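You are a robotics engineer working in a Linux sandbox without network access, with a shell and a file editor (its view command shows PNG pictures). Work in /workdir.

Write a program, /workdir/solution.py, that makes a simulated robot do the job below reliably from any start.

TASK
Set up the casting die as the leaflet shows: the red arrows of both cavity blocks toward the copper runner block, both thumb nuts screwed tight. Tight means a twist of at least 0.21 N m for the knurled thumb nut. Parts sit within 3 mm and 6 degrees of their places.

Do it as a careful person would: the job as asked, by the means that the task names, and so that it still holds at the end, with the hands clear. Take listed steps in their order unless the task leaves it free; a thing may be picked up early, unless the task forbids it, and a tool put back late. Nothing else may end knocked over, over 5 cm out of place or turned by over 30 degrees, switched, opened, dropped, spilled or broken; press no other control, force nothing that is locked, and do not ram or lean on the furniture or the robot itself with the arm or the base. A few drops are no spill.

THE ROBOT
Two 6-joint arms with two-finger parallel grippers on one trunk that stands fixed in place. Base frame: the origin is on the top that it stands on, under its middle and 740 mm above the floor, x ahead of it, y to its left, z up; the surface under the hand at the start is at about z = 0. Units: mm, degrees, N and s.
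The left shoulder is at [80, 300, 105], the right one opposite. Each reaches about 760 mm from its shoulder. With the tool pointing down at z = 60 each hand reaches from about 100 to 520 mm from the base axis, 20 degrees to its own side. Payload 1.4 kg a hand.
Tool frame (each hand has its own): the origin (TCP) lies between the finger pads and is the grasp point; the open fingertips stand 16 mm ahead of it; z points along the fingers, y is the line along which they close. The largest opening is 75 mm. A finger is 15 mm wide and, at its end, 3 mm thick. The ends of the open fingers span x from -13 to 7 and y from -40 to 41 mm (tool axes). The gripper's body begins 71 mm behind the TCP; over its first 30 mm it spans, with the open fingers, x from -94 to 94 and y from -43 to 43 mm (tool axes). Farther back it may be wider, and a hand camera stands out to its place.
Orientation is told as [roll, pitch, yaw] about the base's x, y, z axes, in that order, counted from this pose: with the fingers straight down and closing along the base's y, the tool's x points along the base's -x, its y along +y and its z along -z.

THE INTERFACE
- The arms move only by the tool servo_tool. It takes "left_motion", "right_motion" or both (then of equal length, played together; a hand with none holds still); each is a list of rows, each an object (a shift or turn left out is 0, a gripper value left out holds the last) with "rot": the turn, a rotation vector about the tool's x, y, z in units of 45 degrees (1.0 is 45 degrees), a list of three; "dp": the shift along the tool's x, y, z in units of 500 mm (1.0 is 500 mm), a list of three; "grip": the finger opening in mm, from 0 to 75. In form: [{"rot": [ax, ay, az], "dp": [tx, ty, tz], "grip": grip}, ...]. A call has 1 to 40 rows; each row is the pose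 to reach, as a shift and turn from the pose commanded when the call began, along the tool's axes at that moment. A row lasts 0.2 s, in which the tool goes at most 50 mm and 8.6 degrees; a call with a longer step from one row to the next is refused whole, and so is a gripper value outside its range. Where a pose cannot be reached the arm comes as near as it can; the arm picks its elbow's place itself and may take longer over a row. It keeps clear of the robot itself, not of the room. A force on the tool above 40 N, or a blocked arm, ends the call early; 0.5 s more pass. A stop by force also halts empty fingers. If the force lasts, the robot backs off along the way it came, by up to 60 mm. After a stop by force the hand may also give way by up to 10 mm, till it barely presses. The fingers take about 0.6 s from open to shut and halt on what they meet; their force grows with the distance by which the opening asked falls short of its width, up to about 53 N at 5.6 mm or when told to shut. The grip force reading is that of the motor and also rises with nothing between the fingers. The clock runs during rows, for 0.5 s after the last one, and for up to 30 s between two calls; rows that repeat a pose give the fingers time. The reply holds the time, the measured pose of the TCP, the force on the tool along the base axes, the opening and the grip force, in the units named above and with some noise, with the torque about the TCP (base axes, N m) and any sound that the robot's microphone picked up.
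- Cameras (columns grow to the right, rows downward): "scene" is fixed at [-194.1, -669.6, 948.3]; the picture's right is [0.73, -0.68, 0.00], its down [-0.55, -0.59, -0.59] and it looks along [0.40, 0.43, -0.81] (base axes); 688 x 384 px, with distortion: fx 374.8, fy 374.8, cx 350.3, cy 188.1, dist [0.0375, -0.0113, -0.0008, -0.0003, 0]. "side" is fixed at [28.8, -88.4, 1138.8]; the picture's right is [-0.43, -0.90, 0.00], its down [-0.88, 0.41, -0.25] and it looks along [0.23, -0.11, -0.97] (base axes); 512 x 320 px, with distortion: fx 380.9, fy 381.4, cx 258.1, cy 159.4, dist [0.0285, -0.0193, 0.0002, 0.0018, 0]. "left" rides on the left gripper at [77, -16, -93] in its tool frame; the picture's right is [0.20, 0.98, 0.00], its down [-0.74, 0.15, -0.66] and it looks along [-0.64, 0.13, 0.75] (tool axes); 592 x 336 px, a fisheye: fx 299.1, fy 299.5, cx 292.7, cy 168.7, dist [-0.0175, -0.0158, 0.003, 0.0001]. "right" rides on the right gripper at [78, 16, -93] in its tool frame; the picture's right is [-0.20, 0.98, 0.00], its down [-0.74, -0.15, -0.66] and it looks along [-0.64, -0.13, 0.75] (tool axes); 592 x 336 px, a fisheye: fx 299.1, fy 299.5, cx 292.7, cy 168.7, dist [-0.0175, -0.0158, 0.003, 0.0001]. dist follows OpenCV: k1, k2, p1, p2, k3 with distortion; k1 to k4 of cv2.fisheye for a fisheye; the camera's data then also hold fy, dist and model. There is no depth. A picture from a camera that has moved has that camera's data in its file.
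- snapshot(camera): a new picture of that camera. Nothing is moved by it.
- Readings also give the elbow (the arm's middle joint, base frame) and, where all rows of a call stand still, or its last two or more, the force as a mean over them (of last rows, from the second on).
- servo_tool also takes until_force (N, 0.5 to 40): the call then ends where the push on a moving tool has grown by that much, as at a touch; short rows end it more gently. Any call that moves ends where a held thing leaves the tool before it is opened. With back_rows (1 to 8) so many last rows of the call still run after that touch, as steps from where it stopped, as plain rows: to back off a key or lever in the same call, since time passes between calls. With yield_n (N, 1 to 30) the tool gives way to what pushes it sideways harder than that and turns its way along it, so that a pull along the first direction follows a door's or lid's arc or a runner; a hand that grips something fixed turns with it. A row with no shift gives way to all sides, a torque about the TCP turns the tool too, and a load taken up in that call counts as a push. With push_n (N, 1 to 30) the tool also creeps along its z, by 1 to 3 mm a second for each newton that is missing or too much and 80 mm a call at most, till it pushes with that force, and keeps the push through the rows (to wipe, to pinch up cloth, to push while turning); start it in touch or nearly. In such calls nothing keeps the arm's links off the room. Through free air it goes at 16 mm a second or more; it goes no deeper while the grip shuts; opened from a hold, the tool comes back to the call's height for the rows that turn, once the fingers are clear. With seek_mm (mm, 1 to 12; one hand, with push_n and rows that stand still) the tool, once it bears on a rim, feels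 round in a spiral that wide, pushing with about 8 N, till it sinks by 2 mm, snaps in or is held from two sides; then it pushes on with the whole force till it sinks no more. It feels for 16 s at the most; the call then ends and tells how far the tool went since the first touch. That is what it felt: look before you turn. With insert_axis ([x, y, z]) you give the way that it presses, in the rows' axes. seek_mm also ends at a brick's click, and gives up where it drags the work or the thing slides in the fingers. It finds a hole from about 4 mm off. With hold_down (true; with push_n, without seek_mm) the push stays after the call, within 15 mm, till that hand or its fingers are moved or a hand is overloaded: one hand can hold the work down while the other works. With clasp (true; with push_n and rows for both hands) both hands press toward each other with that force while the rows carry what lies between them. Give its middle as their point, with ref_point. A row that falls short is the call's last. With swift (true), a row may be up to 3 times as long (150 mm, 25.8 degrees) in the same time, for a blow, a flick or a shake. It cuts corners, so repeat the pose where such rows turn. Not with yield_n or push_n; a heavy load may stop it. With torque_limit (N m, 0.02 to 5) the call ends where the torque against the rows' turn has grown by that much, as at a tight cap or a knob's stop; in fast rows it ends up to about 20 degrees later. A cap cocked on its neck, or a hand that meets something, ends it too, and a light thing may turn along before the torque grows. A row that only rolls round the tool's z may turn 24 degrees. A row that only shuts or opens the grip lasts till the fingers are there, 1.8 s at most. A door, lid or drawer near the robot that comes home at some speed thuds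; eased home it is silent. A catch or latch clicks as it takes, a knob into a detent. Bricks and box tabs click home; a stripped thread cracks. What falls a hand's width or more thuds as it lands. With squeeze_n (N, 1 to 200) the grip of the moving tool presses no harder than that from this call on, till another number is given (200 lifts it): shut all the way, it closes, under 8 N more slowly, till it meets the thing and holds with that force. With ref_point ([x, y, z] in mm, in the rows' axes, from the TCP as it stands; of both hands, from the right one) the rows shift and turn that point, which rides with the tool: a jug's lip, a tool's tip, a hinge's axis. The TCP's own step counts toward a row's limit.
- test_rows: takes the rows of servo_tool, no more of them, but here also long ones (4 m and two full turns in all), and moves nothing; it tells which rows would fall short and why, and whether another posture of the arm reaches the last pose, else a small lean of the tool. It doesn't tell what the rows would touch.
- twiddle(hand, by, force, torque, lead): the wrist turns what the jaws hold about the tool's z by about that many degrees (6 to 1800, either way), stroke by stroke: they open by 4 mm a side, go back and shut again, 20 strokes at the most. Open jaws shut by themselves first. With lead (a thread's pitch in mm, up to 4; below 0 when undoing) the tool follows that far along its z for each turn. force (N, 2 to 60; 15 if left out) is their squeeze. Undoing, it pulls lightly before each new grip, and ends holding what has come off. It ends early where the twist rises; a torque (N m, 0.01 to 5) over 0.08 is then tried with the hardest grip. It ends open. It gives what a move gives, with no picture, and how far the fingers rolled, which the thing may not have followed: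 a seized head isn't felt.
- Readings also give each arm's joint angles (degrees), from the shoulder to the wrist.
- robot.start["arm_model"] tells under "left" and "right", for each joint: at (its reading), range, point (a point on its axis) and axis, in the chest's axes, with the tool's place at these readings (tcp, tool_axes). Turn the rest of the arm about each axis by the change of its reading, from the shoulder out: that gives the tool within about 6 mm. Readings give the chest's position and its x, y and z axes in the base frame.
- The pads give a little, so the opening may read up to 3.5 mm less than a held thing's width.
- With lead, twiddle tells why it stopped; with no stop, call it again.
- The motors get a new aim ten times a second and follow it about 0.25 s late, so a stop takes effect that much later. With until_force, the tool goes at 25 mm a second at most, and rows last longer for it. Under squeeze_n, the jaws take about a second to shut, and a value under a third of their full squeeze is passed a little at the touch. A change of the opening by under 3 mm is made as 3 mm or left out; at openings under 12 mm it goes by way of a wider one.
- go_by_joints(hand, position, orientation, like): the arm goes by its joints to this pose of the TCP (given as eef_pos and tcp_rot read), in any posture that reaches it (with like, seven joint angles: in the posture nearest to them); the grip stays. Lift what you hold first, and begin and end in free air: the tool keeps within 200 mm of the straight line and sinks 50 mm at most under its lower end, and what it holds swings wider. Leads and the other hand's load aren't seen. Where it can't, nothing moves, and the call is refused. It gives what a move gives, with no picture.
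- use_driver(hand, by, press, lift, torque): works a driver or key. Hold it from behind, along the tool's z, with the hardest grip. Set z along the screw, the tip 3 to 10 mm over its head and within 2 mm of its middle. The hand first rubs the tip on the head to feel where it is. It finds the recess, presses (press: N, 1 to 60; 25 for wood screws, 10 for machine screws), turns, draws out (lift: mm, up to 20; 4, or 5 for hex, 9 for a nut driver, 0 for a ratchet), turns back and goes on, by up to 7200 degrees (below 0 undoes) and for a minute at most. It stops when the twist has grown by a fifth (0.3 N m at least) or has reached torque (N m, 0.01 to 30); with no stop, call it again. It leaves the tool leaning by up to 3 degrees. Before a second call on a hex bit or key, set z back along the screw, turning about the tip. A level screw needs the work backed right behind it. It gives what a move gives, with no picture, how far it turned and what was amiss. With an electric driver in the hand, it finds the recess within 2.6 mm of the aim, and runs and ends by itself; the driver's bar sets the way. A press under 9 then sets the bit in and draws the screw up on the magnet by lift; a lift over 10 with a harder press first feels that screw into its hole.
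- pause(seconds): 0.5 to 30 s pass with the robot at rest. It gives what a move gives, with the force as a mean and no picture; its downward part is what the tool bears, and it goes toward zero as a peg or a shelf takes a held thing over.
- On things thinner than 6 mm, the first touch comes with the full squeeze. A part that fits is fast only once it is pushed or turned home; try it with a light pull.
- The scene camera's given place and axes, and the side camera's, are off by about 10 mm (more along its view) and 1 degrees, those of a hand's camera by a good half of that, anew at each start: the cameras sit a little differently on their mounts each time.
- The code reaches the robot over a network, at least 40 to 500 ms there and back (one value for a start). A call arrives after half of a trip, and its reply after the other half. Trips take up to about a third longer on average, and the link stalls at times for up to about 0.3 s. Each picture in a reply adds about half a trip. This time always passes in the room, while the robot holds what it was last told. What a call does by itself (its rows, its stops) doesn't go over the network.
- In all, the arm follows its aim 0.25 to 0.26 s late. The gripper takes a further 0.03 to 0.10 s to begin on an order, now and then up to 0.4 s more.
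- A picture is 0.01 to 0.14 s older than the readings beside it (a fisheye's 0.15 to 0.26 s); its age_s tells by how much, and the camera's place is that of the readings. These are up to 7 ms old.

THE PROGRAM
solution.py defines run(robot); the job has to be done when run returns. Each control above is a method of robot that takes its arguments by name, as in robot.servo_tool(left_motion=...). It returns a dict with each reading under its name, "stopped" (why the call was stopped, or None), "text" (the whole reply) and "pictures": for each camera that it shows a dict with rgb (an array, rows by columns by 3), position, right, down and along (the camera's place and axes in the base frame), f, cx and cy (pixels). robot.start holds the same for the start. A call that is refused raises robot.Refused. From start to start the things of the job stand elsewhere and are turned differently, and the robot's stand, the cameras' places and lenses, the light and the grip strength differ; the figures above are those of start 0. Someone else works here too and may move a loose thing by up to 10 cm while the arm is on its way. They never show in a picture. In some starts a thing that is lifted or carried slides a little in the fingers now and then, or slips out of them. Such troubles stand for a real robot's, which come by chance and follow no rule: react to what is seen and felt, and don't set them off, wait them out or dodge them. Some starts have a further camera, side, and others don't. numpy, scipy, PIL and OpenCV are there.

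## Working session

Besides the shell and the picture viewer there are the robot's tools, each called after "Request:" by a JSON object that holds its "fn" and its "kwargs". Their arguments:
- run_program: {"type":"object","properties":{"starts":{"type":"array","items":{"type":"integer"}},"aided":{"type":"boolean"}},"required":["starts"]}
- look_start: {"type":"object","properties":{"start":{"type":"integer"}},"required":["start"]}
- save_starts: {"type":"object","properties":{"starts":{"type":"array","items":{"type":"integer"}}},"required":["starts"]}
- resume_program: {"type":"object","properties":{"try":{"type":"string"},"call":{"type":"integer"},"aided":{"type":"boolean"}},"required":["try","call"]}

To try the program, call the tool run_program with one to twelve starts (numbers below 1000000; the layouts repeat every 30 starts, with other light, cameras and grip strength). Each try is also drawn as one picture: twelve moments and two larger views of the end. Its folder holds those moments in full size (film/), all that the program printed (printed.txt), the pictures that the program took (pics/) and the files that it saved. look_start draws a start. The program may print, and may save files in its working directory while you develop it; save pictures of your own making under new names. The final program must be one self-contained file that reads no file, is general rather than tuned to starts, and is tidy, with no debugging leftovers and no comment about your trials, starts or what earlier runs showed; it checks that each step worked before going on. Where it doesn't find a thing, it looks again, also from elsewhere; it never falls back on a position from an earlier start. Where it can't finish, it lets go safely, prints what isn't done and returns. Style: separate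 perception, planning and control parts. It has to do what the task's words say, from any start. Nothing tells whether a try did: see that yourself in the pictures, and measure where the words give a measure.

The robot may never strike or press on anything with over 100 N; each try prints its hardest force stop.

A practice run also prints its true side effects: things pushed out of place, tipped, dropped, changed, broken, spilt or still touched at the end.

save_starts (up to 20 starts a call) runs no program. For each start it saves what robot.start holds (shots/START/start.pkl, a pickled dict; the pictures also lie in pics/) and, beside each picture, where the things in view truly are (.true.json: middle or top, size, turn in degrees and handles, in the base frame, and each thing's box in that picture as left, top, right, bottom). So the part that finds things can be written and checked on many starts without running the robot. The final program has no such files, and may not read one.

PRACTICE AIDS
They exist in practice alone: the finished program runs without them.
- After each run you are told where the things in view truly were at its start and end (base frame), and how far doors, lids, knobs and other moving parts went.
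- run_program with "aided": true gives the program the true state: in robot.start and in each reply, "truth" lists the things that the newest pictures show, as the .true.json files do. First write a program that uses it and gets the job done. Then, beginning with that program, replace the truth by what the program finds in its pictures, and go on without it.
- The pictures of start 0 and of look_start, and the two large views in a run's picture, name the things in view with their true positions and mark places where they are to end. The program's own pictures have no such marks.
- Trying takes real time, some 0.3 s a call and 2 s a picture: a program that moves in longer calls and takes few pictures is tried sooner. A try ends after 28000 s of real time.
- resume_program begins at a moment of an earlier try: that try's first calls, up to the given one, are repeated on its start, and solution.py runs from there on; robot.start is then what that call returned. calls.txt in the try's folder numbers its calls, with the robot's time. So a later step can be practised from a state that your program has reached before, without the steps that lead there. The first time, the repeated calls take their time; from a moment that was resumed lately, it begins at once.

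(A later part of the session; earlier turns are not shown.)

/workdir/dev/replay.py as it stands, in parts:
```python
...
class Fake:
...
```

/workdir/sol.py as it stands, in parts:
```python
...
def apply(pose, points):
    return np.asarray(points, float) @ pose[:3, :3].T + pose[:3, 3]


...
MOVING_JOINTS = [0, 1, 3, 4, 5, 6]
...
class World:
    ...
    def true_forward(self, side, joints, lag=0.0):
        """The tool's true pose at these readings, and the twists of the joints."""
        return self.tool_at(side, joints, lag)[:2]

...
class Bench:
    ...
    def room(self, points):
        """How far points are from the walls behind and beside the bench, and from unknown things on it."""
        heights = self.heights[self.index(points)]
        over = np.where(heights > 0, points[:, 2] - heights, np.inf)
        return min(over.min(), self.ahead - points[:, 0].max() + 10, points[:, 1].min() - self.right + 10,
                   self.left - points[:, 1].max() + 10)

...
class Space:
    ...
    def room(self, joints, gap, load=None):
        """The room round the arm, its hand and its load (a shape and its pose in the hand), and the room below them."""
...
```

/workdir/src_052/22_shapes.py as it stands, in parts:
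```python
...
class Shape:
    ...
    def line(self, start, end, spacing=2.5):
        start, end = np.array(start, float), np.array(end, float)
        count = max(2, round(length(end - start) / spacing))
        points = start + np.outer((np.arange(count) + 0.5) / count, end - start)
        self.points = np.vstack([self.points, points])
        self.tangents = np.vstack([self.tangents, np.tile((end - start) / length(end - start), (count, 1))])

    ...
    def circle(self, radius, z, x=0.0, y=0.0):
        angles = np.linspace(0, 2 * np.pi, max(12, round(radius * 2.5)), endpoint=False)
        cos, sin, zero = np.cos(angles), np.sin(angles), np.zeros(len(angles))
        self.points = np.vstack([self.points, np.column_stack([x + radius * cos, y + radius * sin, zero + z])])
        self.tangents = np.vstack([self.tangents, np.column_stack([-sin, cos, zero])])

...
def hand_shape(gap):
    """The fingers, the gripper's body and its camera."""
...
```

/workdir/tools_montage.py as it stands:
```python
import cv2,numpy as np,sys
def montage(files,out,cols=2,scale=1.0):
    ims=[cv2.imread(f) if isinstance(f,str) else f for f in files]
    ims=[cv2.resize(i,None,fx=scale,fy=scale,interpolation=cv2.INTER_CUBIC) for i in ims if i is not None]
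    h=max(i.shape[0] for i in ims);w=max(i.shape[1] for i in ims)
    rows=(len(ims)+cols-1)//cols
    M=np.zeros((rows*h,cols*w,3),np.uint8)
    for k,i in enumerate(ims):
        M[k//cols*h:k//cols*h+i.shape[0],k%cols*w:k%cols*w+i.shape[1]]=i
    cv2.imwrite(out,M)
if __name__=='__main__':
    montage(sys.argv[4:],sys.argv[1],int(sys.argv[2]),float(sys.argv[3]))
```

View /workdir/v/f.png

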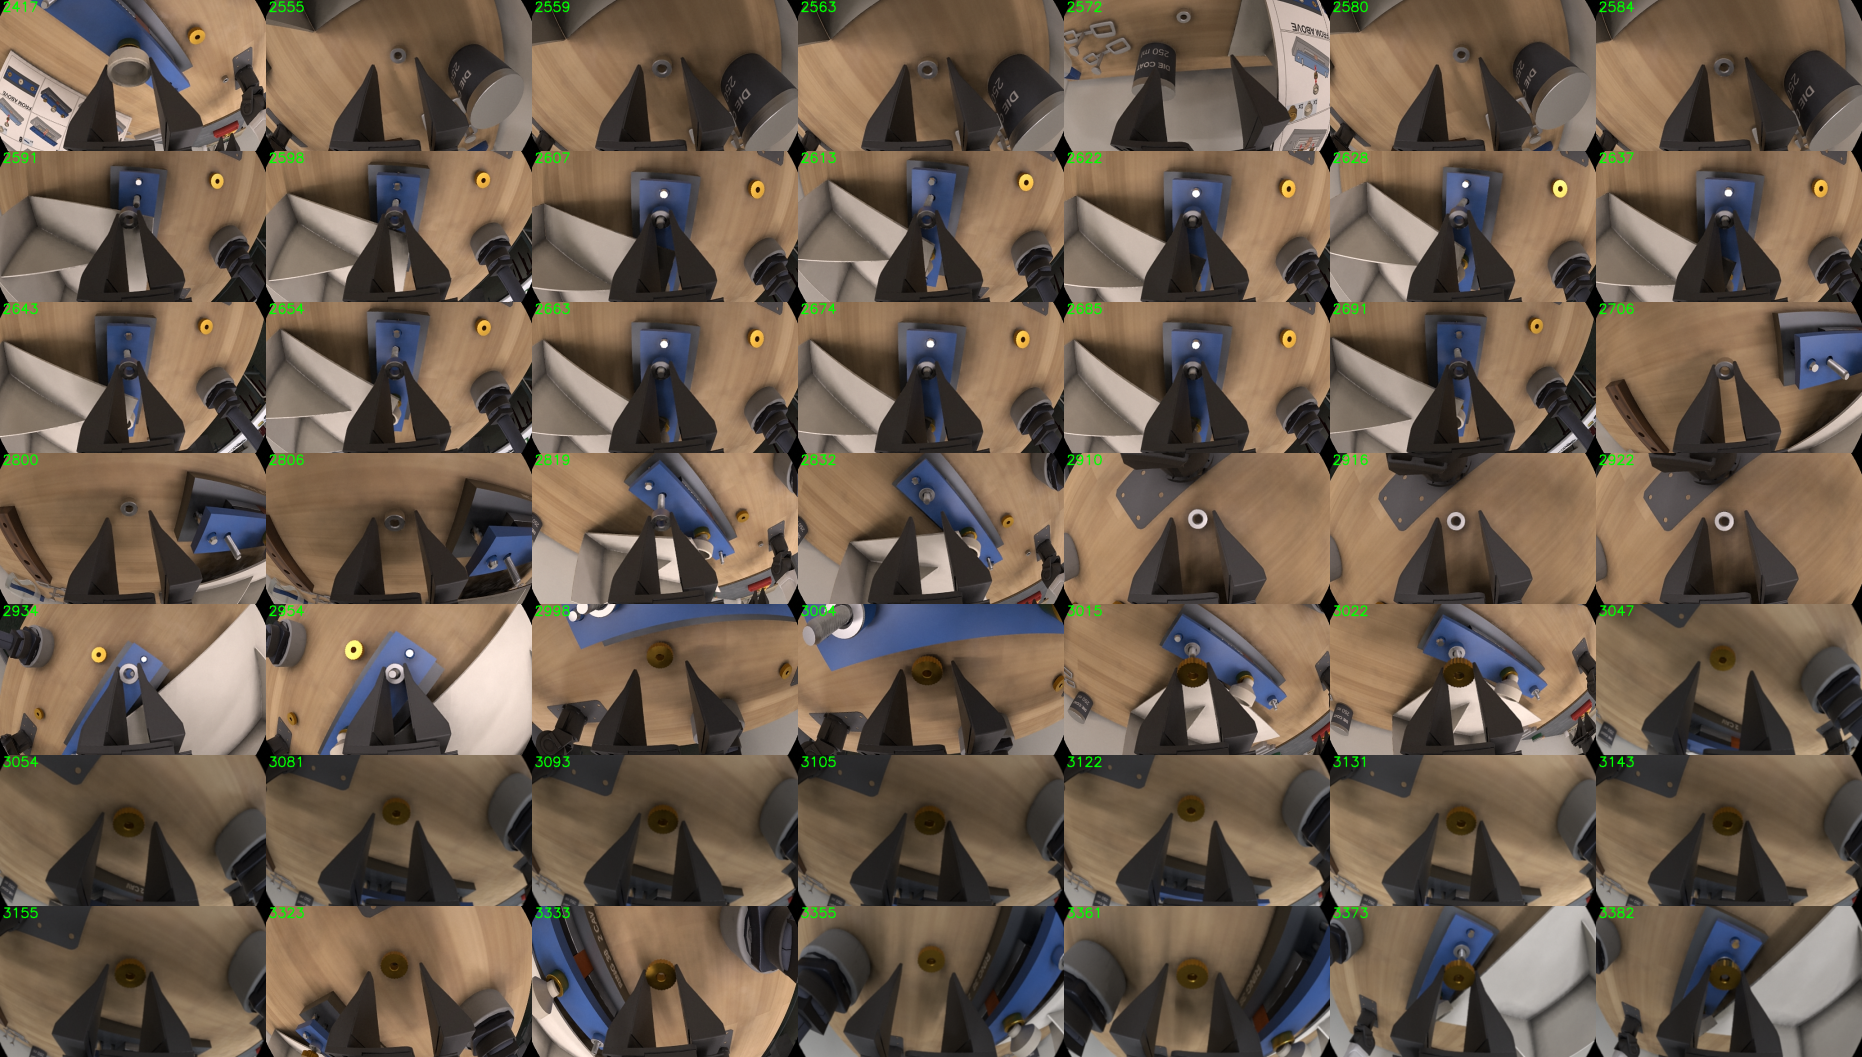

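View /workdir/runs/053_start263/film.png

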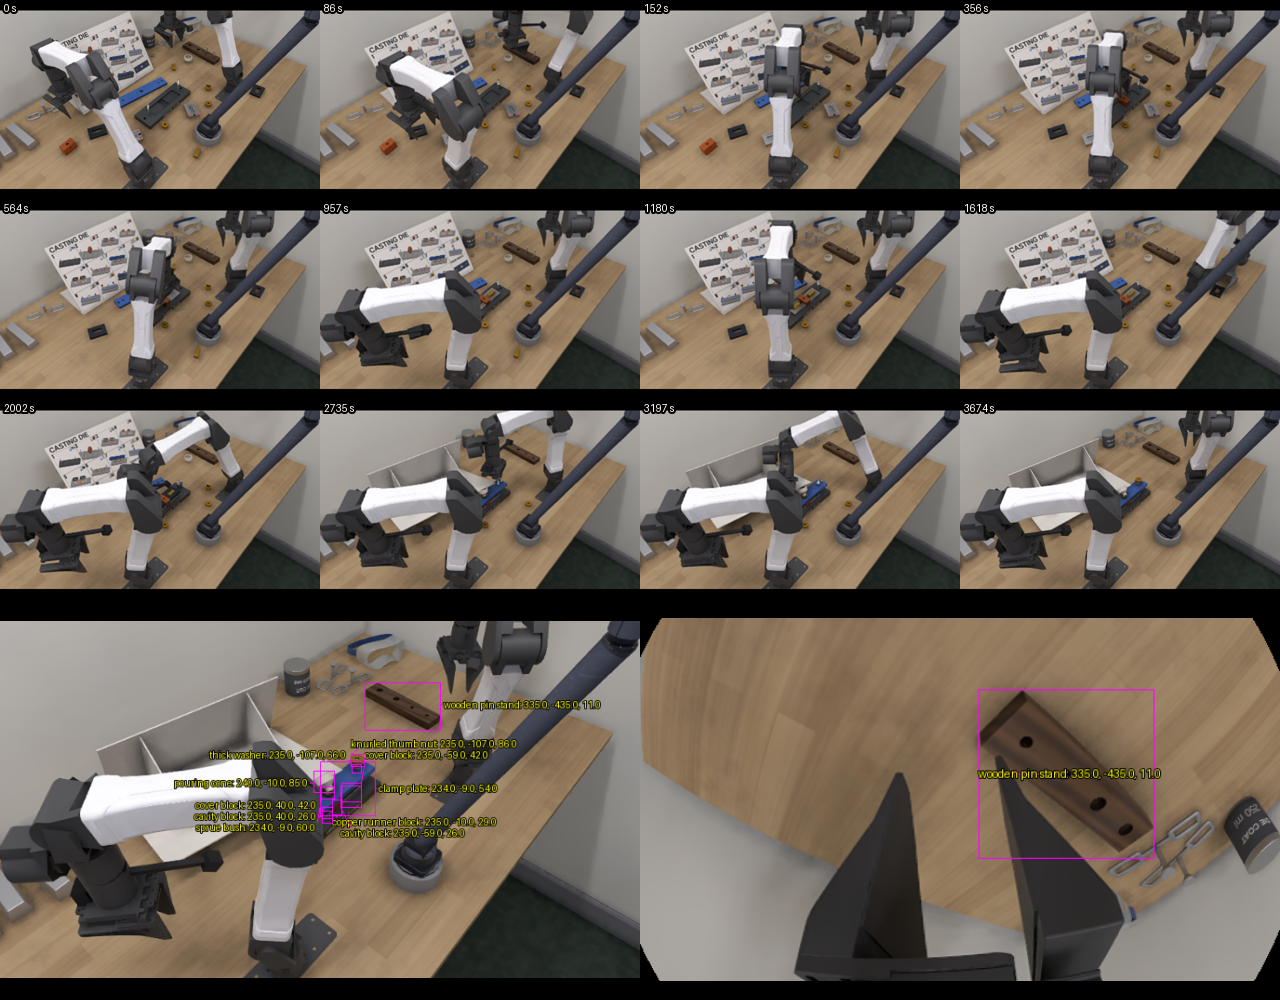

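```bash
cd /workdir && cat src/39_bench.py src/50_space.py
```

```text
class Bench:
    """A map of where the bench's wood shows, and of where something stands that is not followed."""

    CELL = 10.0

    def __init__(self):
        self.xs, self.ys = np.arange(-250, 850, self.CELL), np.arange(-1100, 1100, self.CELL)
        self.cells = np.stack(np.meshgrid(self.xs, self.ys, [0.0], indexing="ij"), axis=-1)[:, :, 0]
        self.wood = np.zeros(self.cells.shape[:2], bool)
        self.other, self.top = np.zeros_like(self.wood), np.zeros_like(self.wood)
        self.heights = np.zeros(self.wood.shape)
        self.ahead, self.right, self.left = 450.0, -420.0, 420.0

    def forget(self):
        self.wood[:] = self.other[:] = False

    def take(self, picture, eyes):
        camera = inverse(eyes.world.camera(picture.side)[0])
        covered = picture.blind | eyes.covered(picture, eyes.world.bodies)
        covered = cv2.dilate(covered.astype(np.uint8), np.ones((3, 3))) > 0
        wood = cv2.medianBlur(picture.colours["wood"].astype(np.uint8), 5) > 0
        points = apply(camera, self.cells)
        pixels = picture.project(points)
        seen = (np.linalg.norm(points, axis=2) < 620) & ~picture.lookup(covered, pixels)
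        self.wood |= seen & picture.lookup(wood, pixels)
        self.other |= seen & ~picture.lookup(wood, pixels)
        self.top = cv2.morphologyEx(self.wood.astype(np.uint8), cv2.MORPH_OPEN, np.ones((3, 3))) > 0
        if self.top.any():
            x, y, _ = self.cells[self.top].T
            self.ahead = max(np.percentile(x, 99.5), 450)
            self.right, self.left = min(np.percentile(y, 0.3), -420), max(np.percentile(y, 99.7), 420)

    def find_clutter(self, world):
        """Gives what is neither wood nor followed a height; the wider it is, the higher it may be.

        Its front may lean back, but its sides are taken to be upright.
        """
        clutter = self.other & ~self.wood
        for foot, reach in [(chain.foot, (60, 125)) for chain in world.chains.values()] + [(np.zeros(3), (70, 70))]:
            clutter &= np.any(np.abs(self.cells - foot)[..., :2] > reach, axis=2)
        clutter[self.xs < 100] = False
        clutter = cv2.morphologyEx(clutter.astype(np.uint8), cv2.MORPH_OPEN, np.ones((2, 2)))
        clutter = cv2.morphologyEx(clutter, cv2.MORPH_CLOSE, np.ones((4, 4))) * (clutter | ~self.top)
        depth = cv2.distanceTransform(clutter, cv2.DIST_L2, 3) * self.CELL
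        depth = np.where(self.cells[..., 0] > 400, cv2.dilate(depth, np.ones((1, 25))), depth)
        self.heights = np.where(clutter, np.minimum(10 + 2.2 * depth, 330), 0)

    def index(self, points):
        return tuple(np.round((points[..., axis] - values[0]) / self.CELL).astype(int).clip(0, len(values) - 1)
                     for axis, values in enumerate((self.xs, self.ys)))

    def room(self, points):
        """How far points are from the walls behind and beside the bench, and from unknown things on it."""
        heights = self.heights[self.index(points)]
        over = np.where(heights > 0, points[:, 2] - heights, np.inf)
        return min(over.min(), self.ahead - points[:, 0].max() + 10, points[:, 1].min() - self.right + 10,
                   self.left - points[:, 1].max() + 10)

    def bare(self, radius):
        """The places round which the wood shows for so far."""
        wood = cv2.morphologyEx(self.wood.astype(np.uint8), cv2.MORPH_CLOSE, np.ones((2, 2)))
        return self.cells[cv2.distanceTransform(wood, cv2.DIST_L2, 3) * self.CELL > radius]
# ======================================================================================
# Planning: free space
# ======================================================================================

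MAST = mast_shape()
ROOMY = 25.0
LINK_RADIUS = 42.0
LINK_FLANKS = LINK_RADIUS * np.array([[1, 0, 0], [0, 1, 0], [0, -1, 0], [0, 0, -1]])
HIGH_POSTURE = np.array([0.0, -5, 85, 80, 90, 0])


def raised(joints, share):
    return joints + (HIGH_POSTURE - joints) * share * np.array([0, 1, 1, 1, 1, 0])


def distance_between(shape, pose, other, other_pose):
    relative = inverse(other_pose) @ pose
    return min(other.nearest(apply(relative, shape.probes), ROOMY),
               shape.nearest(apply(inverse(relative), other.probes), ROOMY))


class Space:
    """What stands in one arm's way at the moment."""

    def __init__(self, world, bench, side, without=None, parked=None):
        """The body `without` is left out; with `parked`, the other arm is taken to be in its posture there."""
        self.world, self.bench, self.side, self.chain = world, bench, side, world.chains[side]
        self.things = [(body.kind.shape, world.pose(body))
                       for body in world.bodies if body.parent != side and body is not without]
        other = opposite(side)
        posture = parked[other] if parked else world.postures[other][0]
        self.things.append((hand_shape(OPEN), world.true_forward(other, posture)[0]))
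        self.other_spine = world.chains[other].spine(posture)
        self.middles = np.array([apply(pose, np.mean(shape.bounds, axis=0)) for shape, pose in self.things])
        self.radii = np.array([length(np.ptp(shape.bounds, axis=0)) / 2 for shape, _ in self.things])

    def room_of(self, shape, pose):
        """How far a shape is from everything but the bench's top."""
        points = apply(pose, shape.probes)
        room = min(self.world.trunk.nearest(points, ROOMY), self.bench.room(points),
                   cdist(points[::3], self.other_spine).min() - LINK_RADIUS)
        for index in np.flatnonzero(cdist(self.middles, points[::3]).min(axis=1) < self.radii + ROOMY):
            room = min(room, distance_between(shape, pose, *self.things[index]))
        return room

    def room(self, joints, gap, load=None):
        """The room round the arm, its hand and its load (a shape and its pose in the hand), and the room below them."""
        tool = self.world.true_forward(self.side, joints)[0]
        spine, hand = self.chain.spine(joints), hand_shape(2 * round(gap / 2))
        flanks = (spine[2:, None] + LINK_FLANKS).reshape(-1, 3)
        room = min(self.bench.room(flanks), cdist(spine, self.other_spine).min() - 2 * LINK_RADIUS,
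                   MAST.nearest(spine, 2 * LINK_RADIUS) - LINK_RADIUS + 10)
        below = np.inf
        for shape, pose in [(hand, tool)] + ([(load[0], tool @ load[1])] if load else []):
            room = min(room, self.room_of(shape, pose),
                       shape.nearest(apply(inverse(pose), spine[:7]), 2 * LINK_RADIUS) - LINK_RADIUS + 12)
            below = min(below, apply(pose, shape.corners)[:, 2].min())
        return room, below

    def room_along(self, corners, gap, load, enough):
        """The least room on the straight ways between postures; near both ends less is needed."""
        path = np.vstack([corners[:1]] + [self.chain.steps(a, b, 22) for a, b in zip(corners, corners[1:])])
        places = np.array([self.chain.pose(joints)[:3, 3] for joints in path])
        turned = np.minimum(np.abs(path - path[0]).max(axis=1), np.abs(path - path[-1]).max(axis=1))
        away = np.maximum(cdist(places, places[[0, -1]]).min(axis=1), turned)
        least = ROOMY
        for index in np.random.default_rng(0).permutation(np.arange(1, len(path) - 1)):
            least = min(least, min(self.room(path[index], gap, load)) + max(0, 16 - away[index] / 3))
            if least < enough:
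                break
        return least

    def route(self, start, end, gap, load=None, passes=None):
        """Postures that lead from one to another in free air, the lowest way first; None if there is none.

        `passes` tells whether the robot would go by such postures.
        """
        best_room, best, refusals = -np.inf, [], 0

        def detours():
            yield []
            for shares in sorted(itertools.product((0.12, 0.3, 0.6, 1.0), repeat=2), key=sum):
                yield [raised(start, shares[0]), raised(end, shares[1])]
            random = np.random.default_rng(0)
            for count in range(500):
                first, along, last = random.random(3)
                corners = np.array([raised(start, first), raised(start + (end - start) * along, 1), raised(end, last)])
                if count > 60 and count % 3 and len(best) == 3:
                    corners = best
                sizes = random.choice((0, 0.3, 1), (3, 1)) * (15, 15, 15, 10, 5, 40)
                yield np.clip(corners + random.normal(size=(3, 6)) * sizes, *(self.chain.limits + (6, -6)).T)

        for detour in detours():
            if len(detour) == 3 and len(best) < 3 and best_room <= 3:
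                best_room = -np.inf
            room = self.room_along([start, *detour, end], gap, load, best_room)
            if room > max(best_room, 3) and passes and not passes([*detour, end]):
                refusals += 1
            elif room > best_room:
                best_room, best = room, detour
            if best_room > 18 or (best_room > 12 and len(detour) > 2) or refusals > 30:
                break
        return [*best, end] if best_room > 3 else None
```

```bash
cd /workdir && cat > t100.py <<'E'
import sys,glob,cv2,os,numpy as np
from tools_montage import montage
# first and last film frames of runs, side by side
ims=[]
for d in sorted(x for p in sys.argv[1:] for x in glob.glob(f'runs/{p}*')):
    fs=sorted(glob.glob(d+'/film/*.png'))
    if len(fs)<2: continue
    for f in (fs[0],fs[-1]):
        im=cv2.resize(cv2.imread(f),(320,180),interpolation=cv2.INTER_AREA);cv2.putText(im,os.path.basename(d),(3,15),0,.5,(0,255,0),2);ims.append(im)
montage(ims,'v/f.png',6,1)
E
python3 t100.py 052 050
```

```text
(no output)
```

View /workdir/v/f.png

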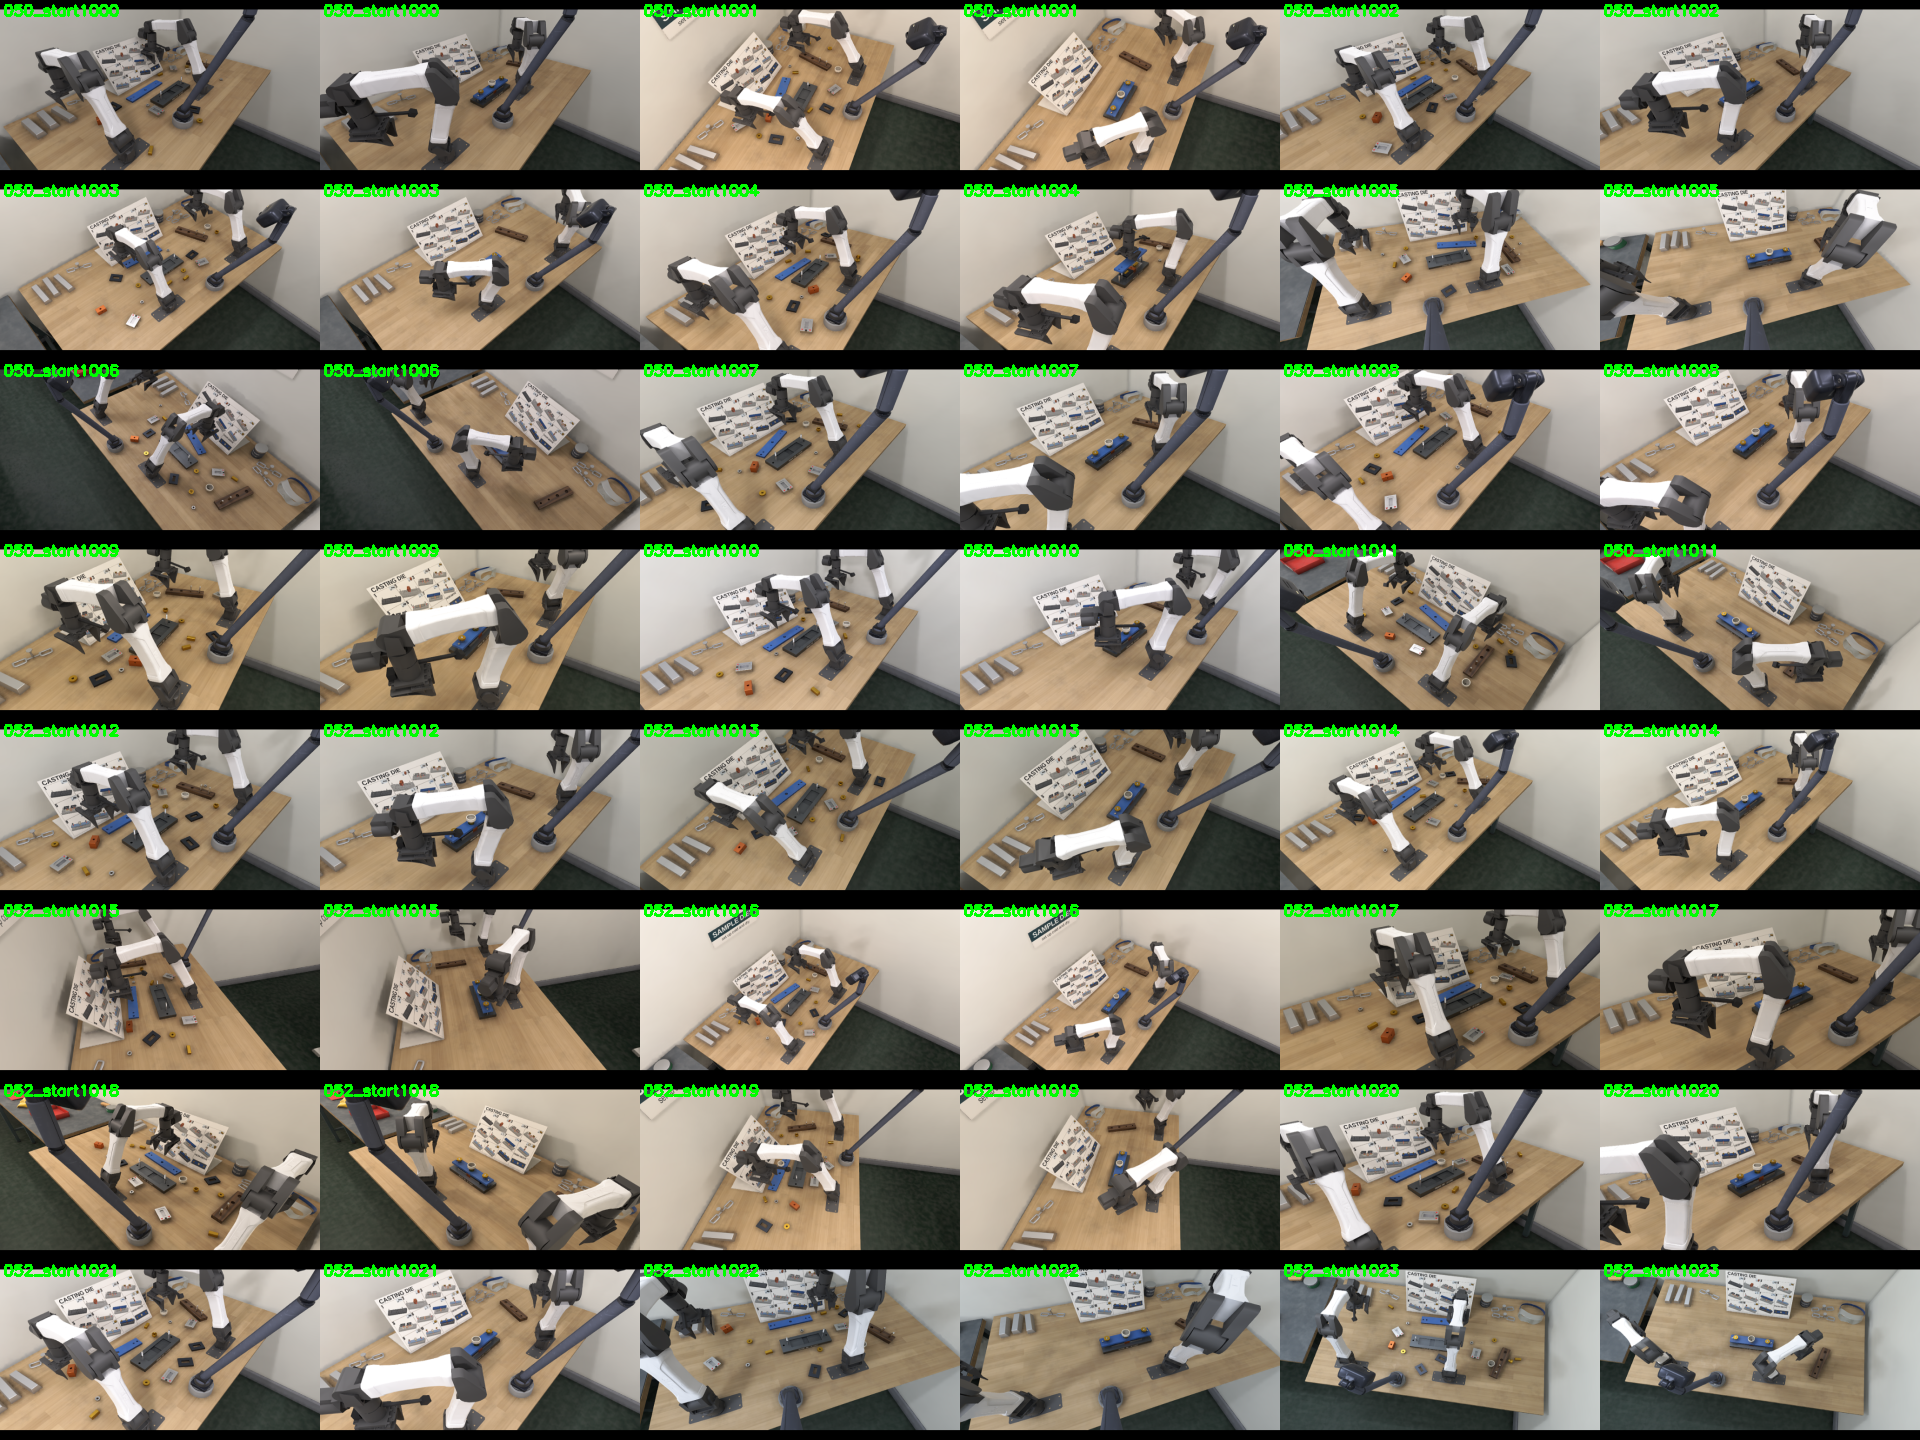

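```bash
cd /workdir && export OMP_NUM_THREADS=1 && cat > t101.py <<'E'
from dev.replay import *
np.set_printoptions(precision=0,suppress=True,linewidth=220)
run=sys.argv[1];r=Fake(run);a,b=map(int,sys.argv[2:4])
for i in range(a-1,b):
    name,kw,o=r.log[i-r.first]
    if name in('servo_tool','go_by_joints'):
        s='left' if 'left_motion' in kw or kw.get('hand')=='left' else 'right'
        print(i+1,name[:5],s,len(kw.get(s+'_motion',[])),o[s+'_eef_pos'],o[s+'_tcp_rot'],o[s+'_joint angles'],o[s+'_contact_force'],o['stopped'],re.findall('(?:heard|sound)[^\n]*',o['text'])[:1])
import re
E
sed -i '1i import re' t101.py; python3 t101.py 053_start263 2418 2560 | cut -c1-220; ls runs/053_start263 | grep -E "ck_(t|r)?2[45]"
```

```text
2418 servo right 9 [233.0, -11.3, 106.2] [2.0, -9.6, 59.2] [58.1, 14.9, 0.0, 91.0, 64.5, 87.8, -1.1] [1.1, 1.9, 1.4] None []
2419 servo right 2 [233.0, -11.3, 106.1] [2.0, -9.5, 59.2] [58.1, 15.0, 0.0, 91.0, 64.5, 87.8, -1.1] [-1.4, -1.1, -0.8] None []
2420 servo right 17 [234.9, -10.3, 143.2] [1.8, -10.2, 59.1] [58.0, 15.0, 0.0, 82.5, 72.3, 88.0, -1.1] [-0.4, -1.0, -1.4] None []
2422 servo right 2 [234.8, -10.2, 143.2] [1.8, -10.2, 59.1] [58.0, 15.0, 0.0, 82.5, 72.3, 88.0, -1.1] [0.3, -1.8, -1.8] None []
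2426 servo right 2 [234.8, -10.1, 143.3] [1.8, -10.2, 59.1] [58.0, 15.0, 0.0, 82.5, 72.3, 88.0, -1.1] [-0.2, -0.7, 0.0] None []
2429 servo right 2 [234.8, -10.2, 143.4] [1.8, -10.2, 59.1] [58.0, 15.0, 0.0, 82.5, 72.3, 88.0, -1.1] [-0.4, 0.4, 1.1] None []
2432 servo right 2 [234.8, -10.1, 143.4] [1.8, -10.2, 59.1] [58.0, 15.0, 0.0, 82.5, 72.3, 88.0, -1.1] [-1.0, -0.6, -0.6] None []
2458 servo right 2 [235.2, -10.2, 143.6] [1.8, -10.3, 59.1] [58.0, 15.0, 0.0, 82.5, 72.3, 88.0, -1.1] [0.5, 0.5, -0.1] None []
2460 servo right 2 [234.9, -10.1, 143.6] [1.8, -10.3, 59.1] [58.0, 15.0, 0.0, 82.5, 72.3, 88.0, -1.1] [-0.5, 0.6, -0.2] None []
2469 servo right 2 [234.7, -10.0, 143.6] [1.8, -10.3, 59.1] [58.0, 15.0, 0.0, 82.5, 72.3, 88.0, -1.1] [0.6, -0.6, 0.2] None []
2483 servo right 2 [235.2, -10.3, 143.6] [1.8, -10.3, 59.0] [58.0, 15.0, 0.0, 82.5, 72.3, 88.0, -1.1] [0.4, 0.0, 0.0] None []
2489 servo right 25 [181.4, -419.5, 151.3] [-0.2, -0.3, -45.3] [-44.5, -12.6, 0.0, 109.7, 82.6, 90.2, 0.8] [2.6, -1.1, 2.0] None []
2490 servo left 2 [176.0, 416.6, 151.0] [0.0, 0.1, 44.9] [-45.1, -13.5, 0.0, 110.5, 83.1, 90.0, -0.1] [0.7, 0.8, -0.9] None []
2497 servo left 2 [176.0, 416.6, 151.0] [0.0, 0.1, 44.9] [-45.1, -13.5, 0.0, 110.5, 83.1, 90.0, -0.1] [-0.2, 0.0, -0.1] None []
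2500 servo left 2 [176.1, 416.6, 151.0] [0.0, 0.1, 44.9] [-45.0, -13.5, 0.0, 110.5, 83.1, 90.0, -0.1] [0.2, -0.2, -0.6] None []
2503 servo left 2 [176.1, 416.6, 151.0] [0.0, 0.1, 44.9] [-45.0, -13.5, 0.0, 110.5, 83.1, 90.0, -0.1] [-1.1, -0.6, 0.3] None []
2506 servo left 2 [176.1, 416.6, 151.0] [0.0, 0.1, 44.9] [-45.0, -13.5, 0.0, 110.5, 83.1, 90.0, -0.1] [0.7, 0.0, -0.5] None []
2509 servo left 2 [176.1, 416.6, 151.0] [0.0, 0.1, 44.9] [-45.0, -13.5, 0.0, 110.5, 83.1, 90.0, -0.1] [0.4, 1.0, -0.2] None []
2512 servo left 2 [176.1, 416.6, 151.0] [0.0, 0.1, 44.9] [-45.0, -13.5, 0.0, 110.5, 83.1, 90.0, -0.1] [0.2, 0.4, 0.2] None []
2515 servo left 2 [176.1, 416.6, 151.0] [0.0, 0.1, 44.9] [-45.0, -13.5, 0.0, 110.5, 83.1, 90.0, -0.1] [0.1, 0.4, 0.5] None []
2518 servo left 2 [176.1, 416.6, 151.0] [0.0, 0.1, 44.9] [-45.0, -13.5, 0.0, 110.5, 83.1, 90.0, -0.1] [1.0, -0.5, 0.3] None []
2521 servo left 2 [176.1, 416.6, 151.0] [0.0, 0.1, 44.9] [-45.0, -13.5, 0.0, 110.5, 83.1, 90.0, -0.1] [-0.3, 0.0, 0.1] None []
2524 servo left 2 [176.1, 416.6, 151.0] [0.0, 0.1, 44.9] [-45.0, -13.5, 0.0, 110.5, 83.1, 90.0, -0.1] [1.2, -0.3, 0.5] None []
2527 servo left 2 [176.1, 416.6, 151.0] [0.0, 0.1, 44.9] [-45.0, -13.5, 0.0, 110.5, 83.1, 90.0, -0.1] [0.7, -0.1, -0.7] None []
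2530 servo left 2 [176.1, 416.6, 151.0] [0.0, 0.1, 44.9] [-45.0, -13.5, 0.0, 110.5, 83.1, 90.0, -0.1] [0.8, -0.4, 0.2] None []
2533 servo left 2 [176.1, 416.6, 151.0] [0.0, 0.1, 44.9] [-45.0, -13.5, 0.0, 110.5, 83.1, 90.0, -0.1] [0.0, -0.4, -0.5] None []
2536 servo left 2 [176.1, 416.6, 151.0] [0.0, 0.1, 44.9] [-45.0, -13.5, 0.0, 110.5, 83.1, 90.0, -0.1] [0.7, 0.5, -0.3] None []
2539 servo left 2 [176.1, 416.6, 151.0] [0.0, 0.1, 44.9] [-45.0, -13.5, 0.0, 110.5, 83.1, 90.0, -0.1] [-0.2, -0.5, 0.7] None []
2554 servo right 19 [523.0, -246.9, 56.1] [-0.1, 11.3, -106.1] [-2.5, 39.6, 0.0, 69.6, 68.3, 79.0, 103.8] [-6.8, -0.2, -1.0] None []
2556 servo right 23 [524.7, -248.2, 41.1] [-0.2, 11.1, -106.4] [-2.6, 40.5, 0.0, 71.4, 65.6, 79.2, 104.0] [-3.9, 0.8, -0.9] None []
2558 servo right 25 [524.8, -248.5, 23.8] [-0.3, 10.9, -106.5] [-2.6, 41.4, 0.0, 73.8, 62.4, 79.3, 104.1] [-1.4, -0.2, 0.0] None []
2560 servo right 20 [525.1, -249.1, 22.1] [-0.3, 10.9, -106.6] [-2.7, 41.6, 0.0, 74.0, 62.1, 79.4, 104.1] [0.6, -0.6, -0.1] None []
ck_2421.pkl
ck_2574.pkl
ck_r2568.pkl
ck_t2567.pkl
```

```bash
cd /workdir && export OMP_NUM_THREADS=1 && cat src/22_shapes.py | sed -n '/def hand_shape/,/^def /p' && cat > t102.py <<'E'
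from dev.replay import *
np.set_printoptions(precision=0,suppress=True,linewidth=250)
run,ck=sys.argv[1:3];r,job=at(run,ck);job=job[0] if isinstance(job,tuple) else job
B=job.scout.bench;W=job.world
print(B.ahead,B.right,B.left)
im=np.zeros(B.wood.shape+(3,),np.uint8);im[B.wood]=(60,110,150);im[B.other&~B.wood]=(90,90,90);m=B.heights>0;im[m]=np.stack([B.heights[m]*.75,B.heights[m]*.75,np.full(m.sum(),255)],1)
im=cv2.resize(im[::-1,::-1],None,fx=7,fy=7,interpolation=cv2.INTER_NEAREST)
def px(p): return int((B.ys[-1]-p[1])/10*7+3),int((B.xs[-1]-p[0])/10*7+3)
for y in range(-1000,1001,100): cv2.putText(im,str(y),(px((0,y))[0]-12,12),0,.4,(0,255,0));cv2.line(im,px((840,y)),px((800,y)),(0,255,0))
for x in range(0,801,100): cv2.putText(im,str(x),(0,px((x,0))[1]),0,.4,(0,255,0))
if len(sys.argv)>3:
    n=int(sys.argv[3]);name,kw,o=r.log[n-1-r.first];s='left' if 'left_motion' in kw else 'right'
    j=np.array(o[s+'_joint angles'])[MOVING_JOINTS];T=W.true_forward(s,j)[0];P=apply(T,hand_shape(40).probes)
    for p in P: cv2.circle(im,px(p),1,(0,255,255),-1)
    print('room',B.room(P),'max y',P[P[:,1].argmax()],'max x',P[P[:,0].argmax()])
ix=(B.xs>=440)&(B.xs<=720);iy=(B.ys>=-260)&(B.ys<=-100)
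print(B.ys[iy]);print(np.c_[B.xs[ix],B.heights[ix][:,iy]][::2])
cv2.imwrite('v/f.png',im[:650])
E
python3 t102.py 053_start263 2421 2554
```

```text
def hand_shape(gap):
    """The fingers, the gripper's body and its camera."""
    shape = Shape()
    for corners in finger_shape(gap, (0, 0, 0)).pieces[:-1]:
        shape.solid(corners)
    shape.box(-94, 20, -50, 50, -140, -71)
    shape.box(20, 36, -40, 40, -140, -76)
    shape.solid([(x, y, z) for y in (-32, 32) for x, z in ((20, -140), (20, -110), (84, -81), (102, -99), (86, -118))])
    return shape


def mast_shape():
667.0499999999993 -700.0 750.0
room 107.61716453524468 max y [ 507. -152.  170.] max x [ 569. -168.  170.]
[-260. -250. -240. -230. -220. -210. -200. -190. -180. -170. -160. -150. -140. -130. -120. -110. -100.]
[[440.   0.   0.   0.   0.   0.   0.   0.   0.   0.   0.   0.   0.   0.   0.   0.   0.   0.]
 [460.   0.   0.   0.   0.   0.   0.   0.   0.   0.   0.   0.   0.   0.  31.  31.  31.  31.]
 [480.   0.   0.   0.   0.   0.   0.   0.   0.   0.   0.   0.   0.   0.  73.  73.  73.  73.]
 [500.   0.   0.   0.   0.   0.   0.   0.   0.   0.   0.   0.   0.   0. 115. 115. 115. 115.]
 [520.   0.   0.   0.   0.   0.   0.   0.   0.   0.   0.   0.   0. 157. 157. 157. 157. 157.]
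 [540.   0.   0.   0.   0.   0.   0.   0.   0.   0.   0.   0.   0. 199. 199. 199. 199. 199.]
 [560.   0.   0.   0.   0.   0.   0.   0.   0.   0.   0.   0.   0. 220. 220. 220. 220. 220.]
 [580.   0.   0.   0.   0.   0.   0.   0.   0.   0.   0.   0.   0. 184. 194. 203. 212. 221.]
 [600.   0.   0.   0.   0.   0.   0.   0.   0.   0.   0.   0.   0. 142. 152. 161. 182. 191.]
 [620.   0.   0.   0.   0.   0.   0.   0.   0.   0.   0.   0.   0. 100. 121. 130. 152. 173.]
 [640.   0.   0.   0.   0.   0.   0.   0.   0.   0.   0.   0.   0.   0.   0.   0.   0.   0.]
 [660.   0.   0.   0.   0.   0.   0.   0.   0.   0.   0.   0.   0.   0.   0.   0.   0.   0.]
 [680.  61.   0.   0.   0.   0.   0.   0.   0.   0.   0.   0.   0.   0.   0.   0.   0.   0.]
 [700.  82.  82.  82.  82.  82.  82.  82.  82.  82.  82.  82.  61.  61.  82. 103. 124. 145.]
 [720. 100. 100. 100. 100. 100. 100. 100. 100. 100. 100. 100.  91.  91. 100. 121. 142. 163.]]
```

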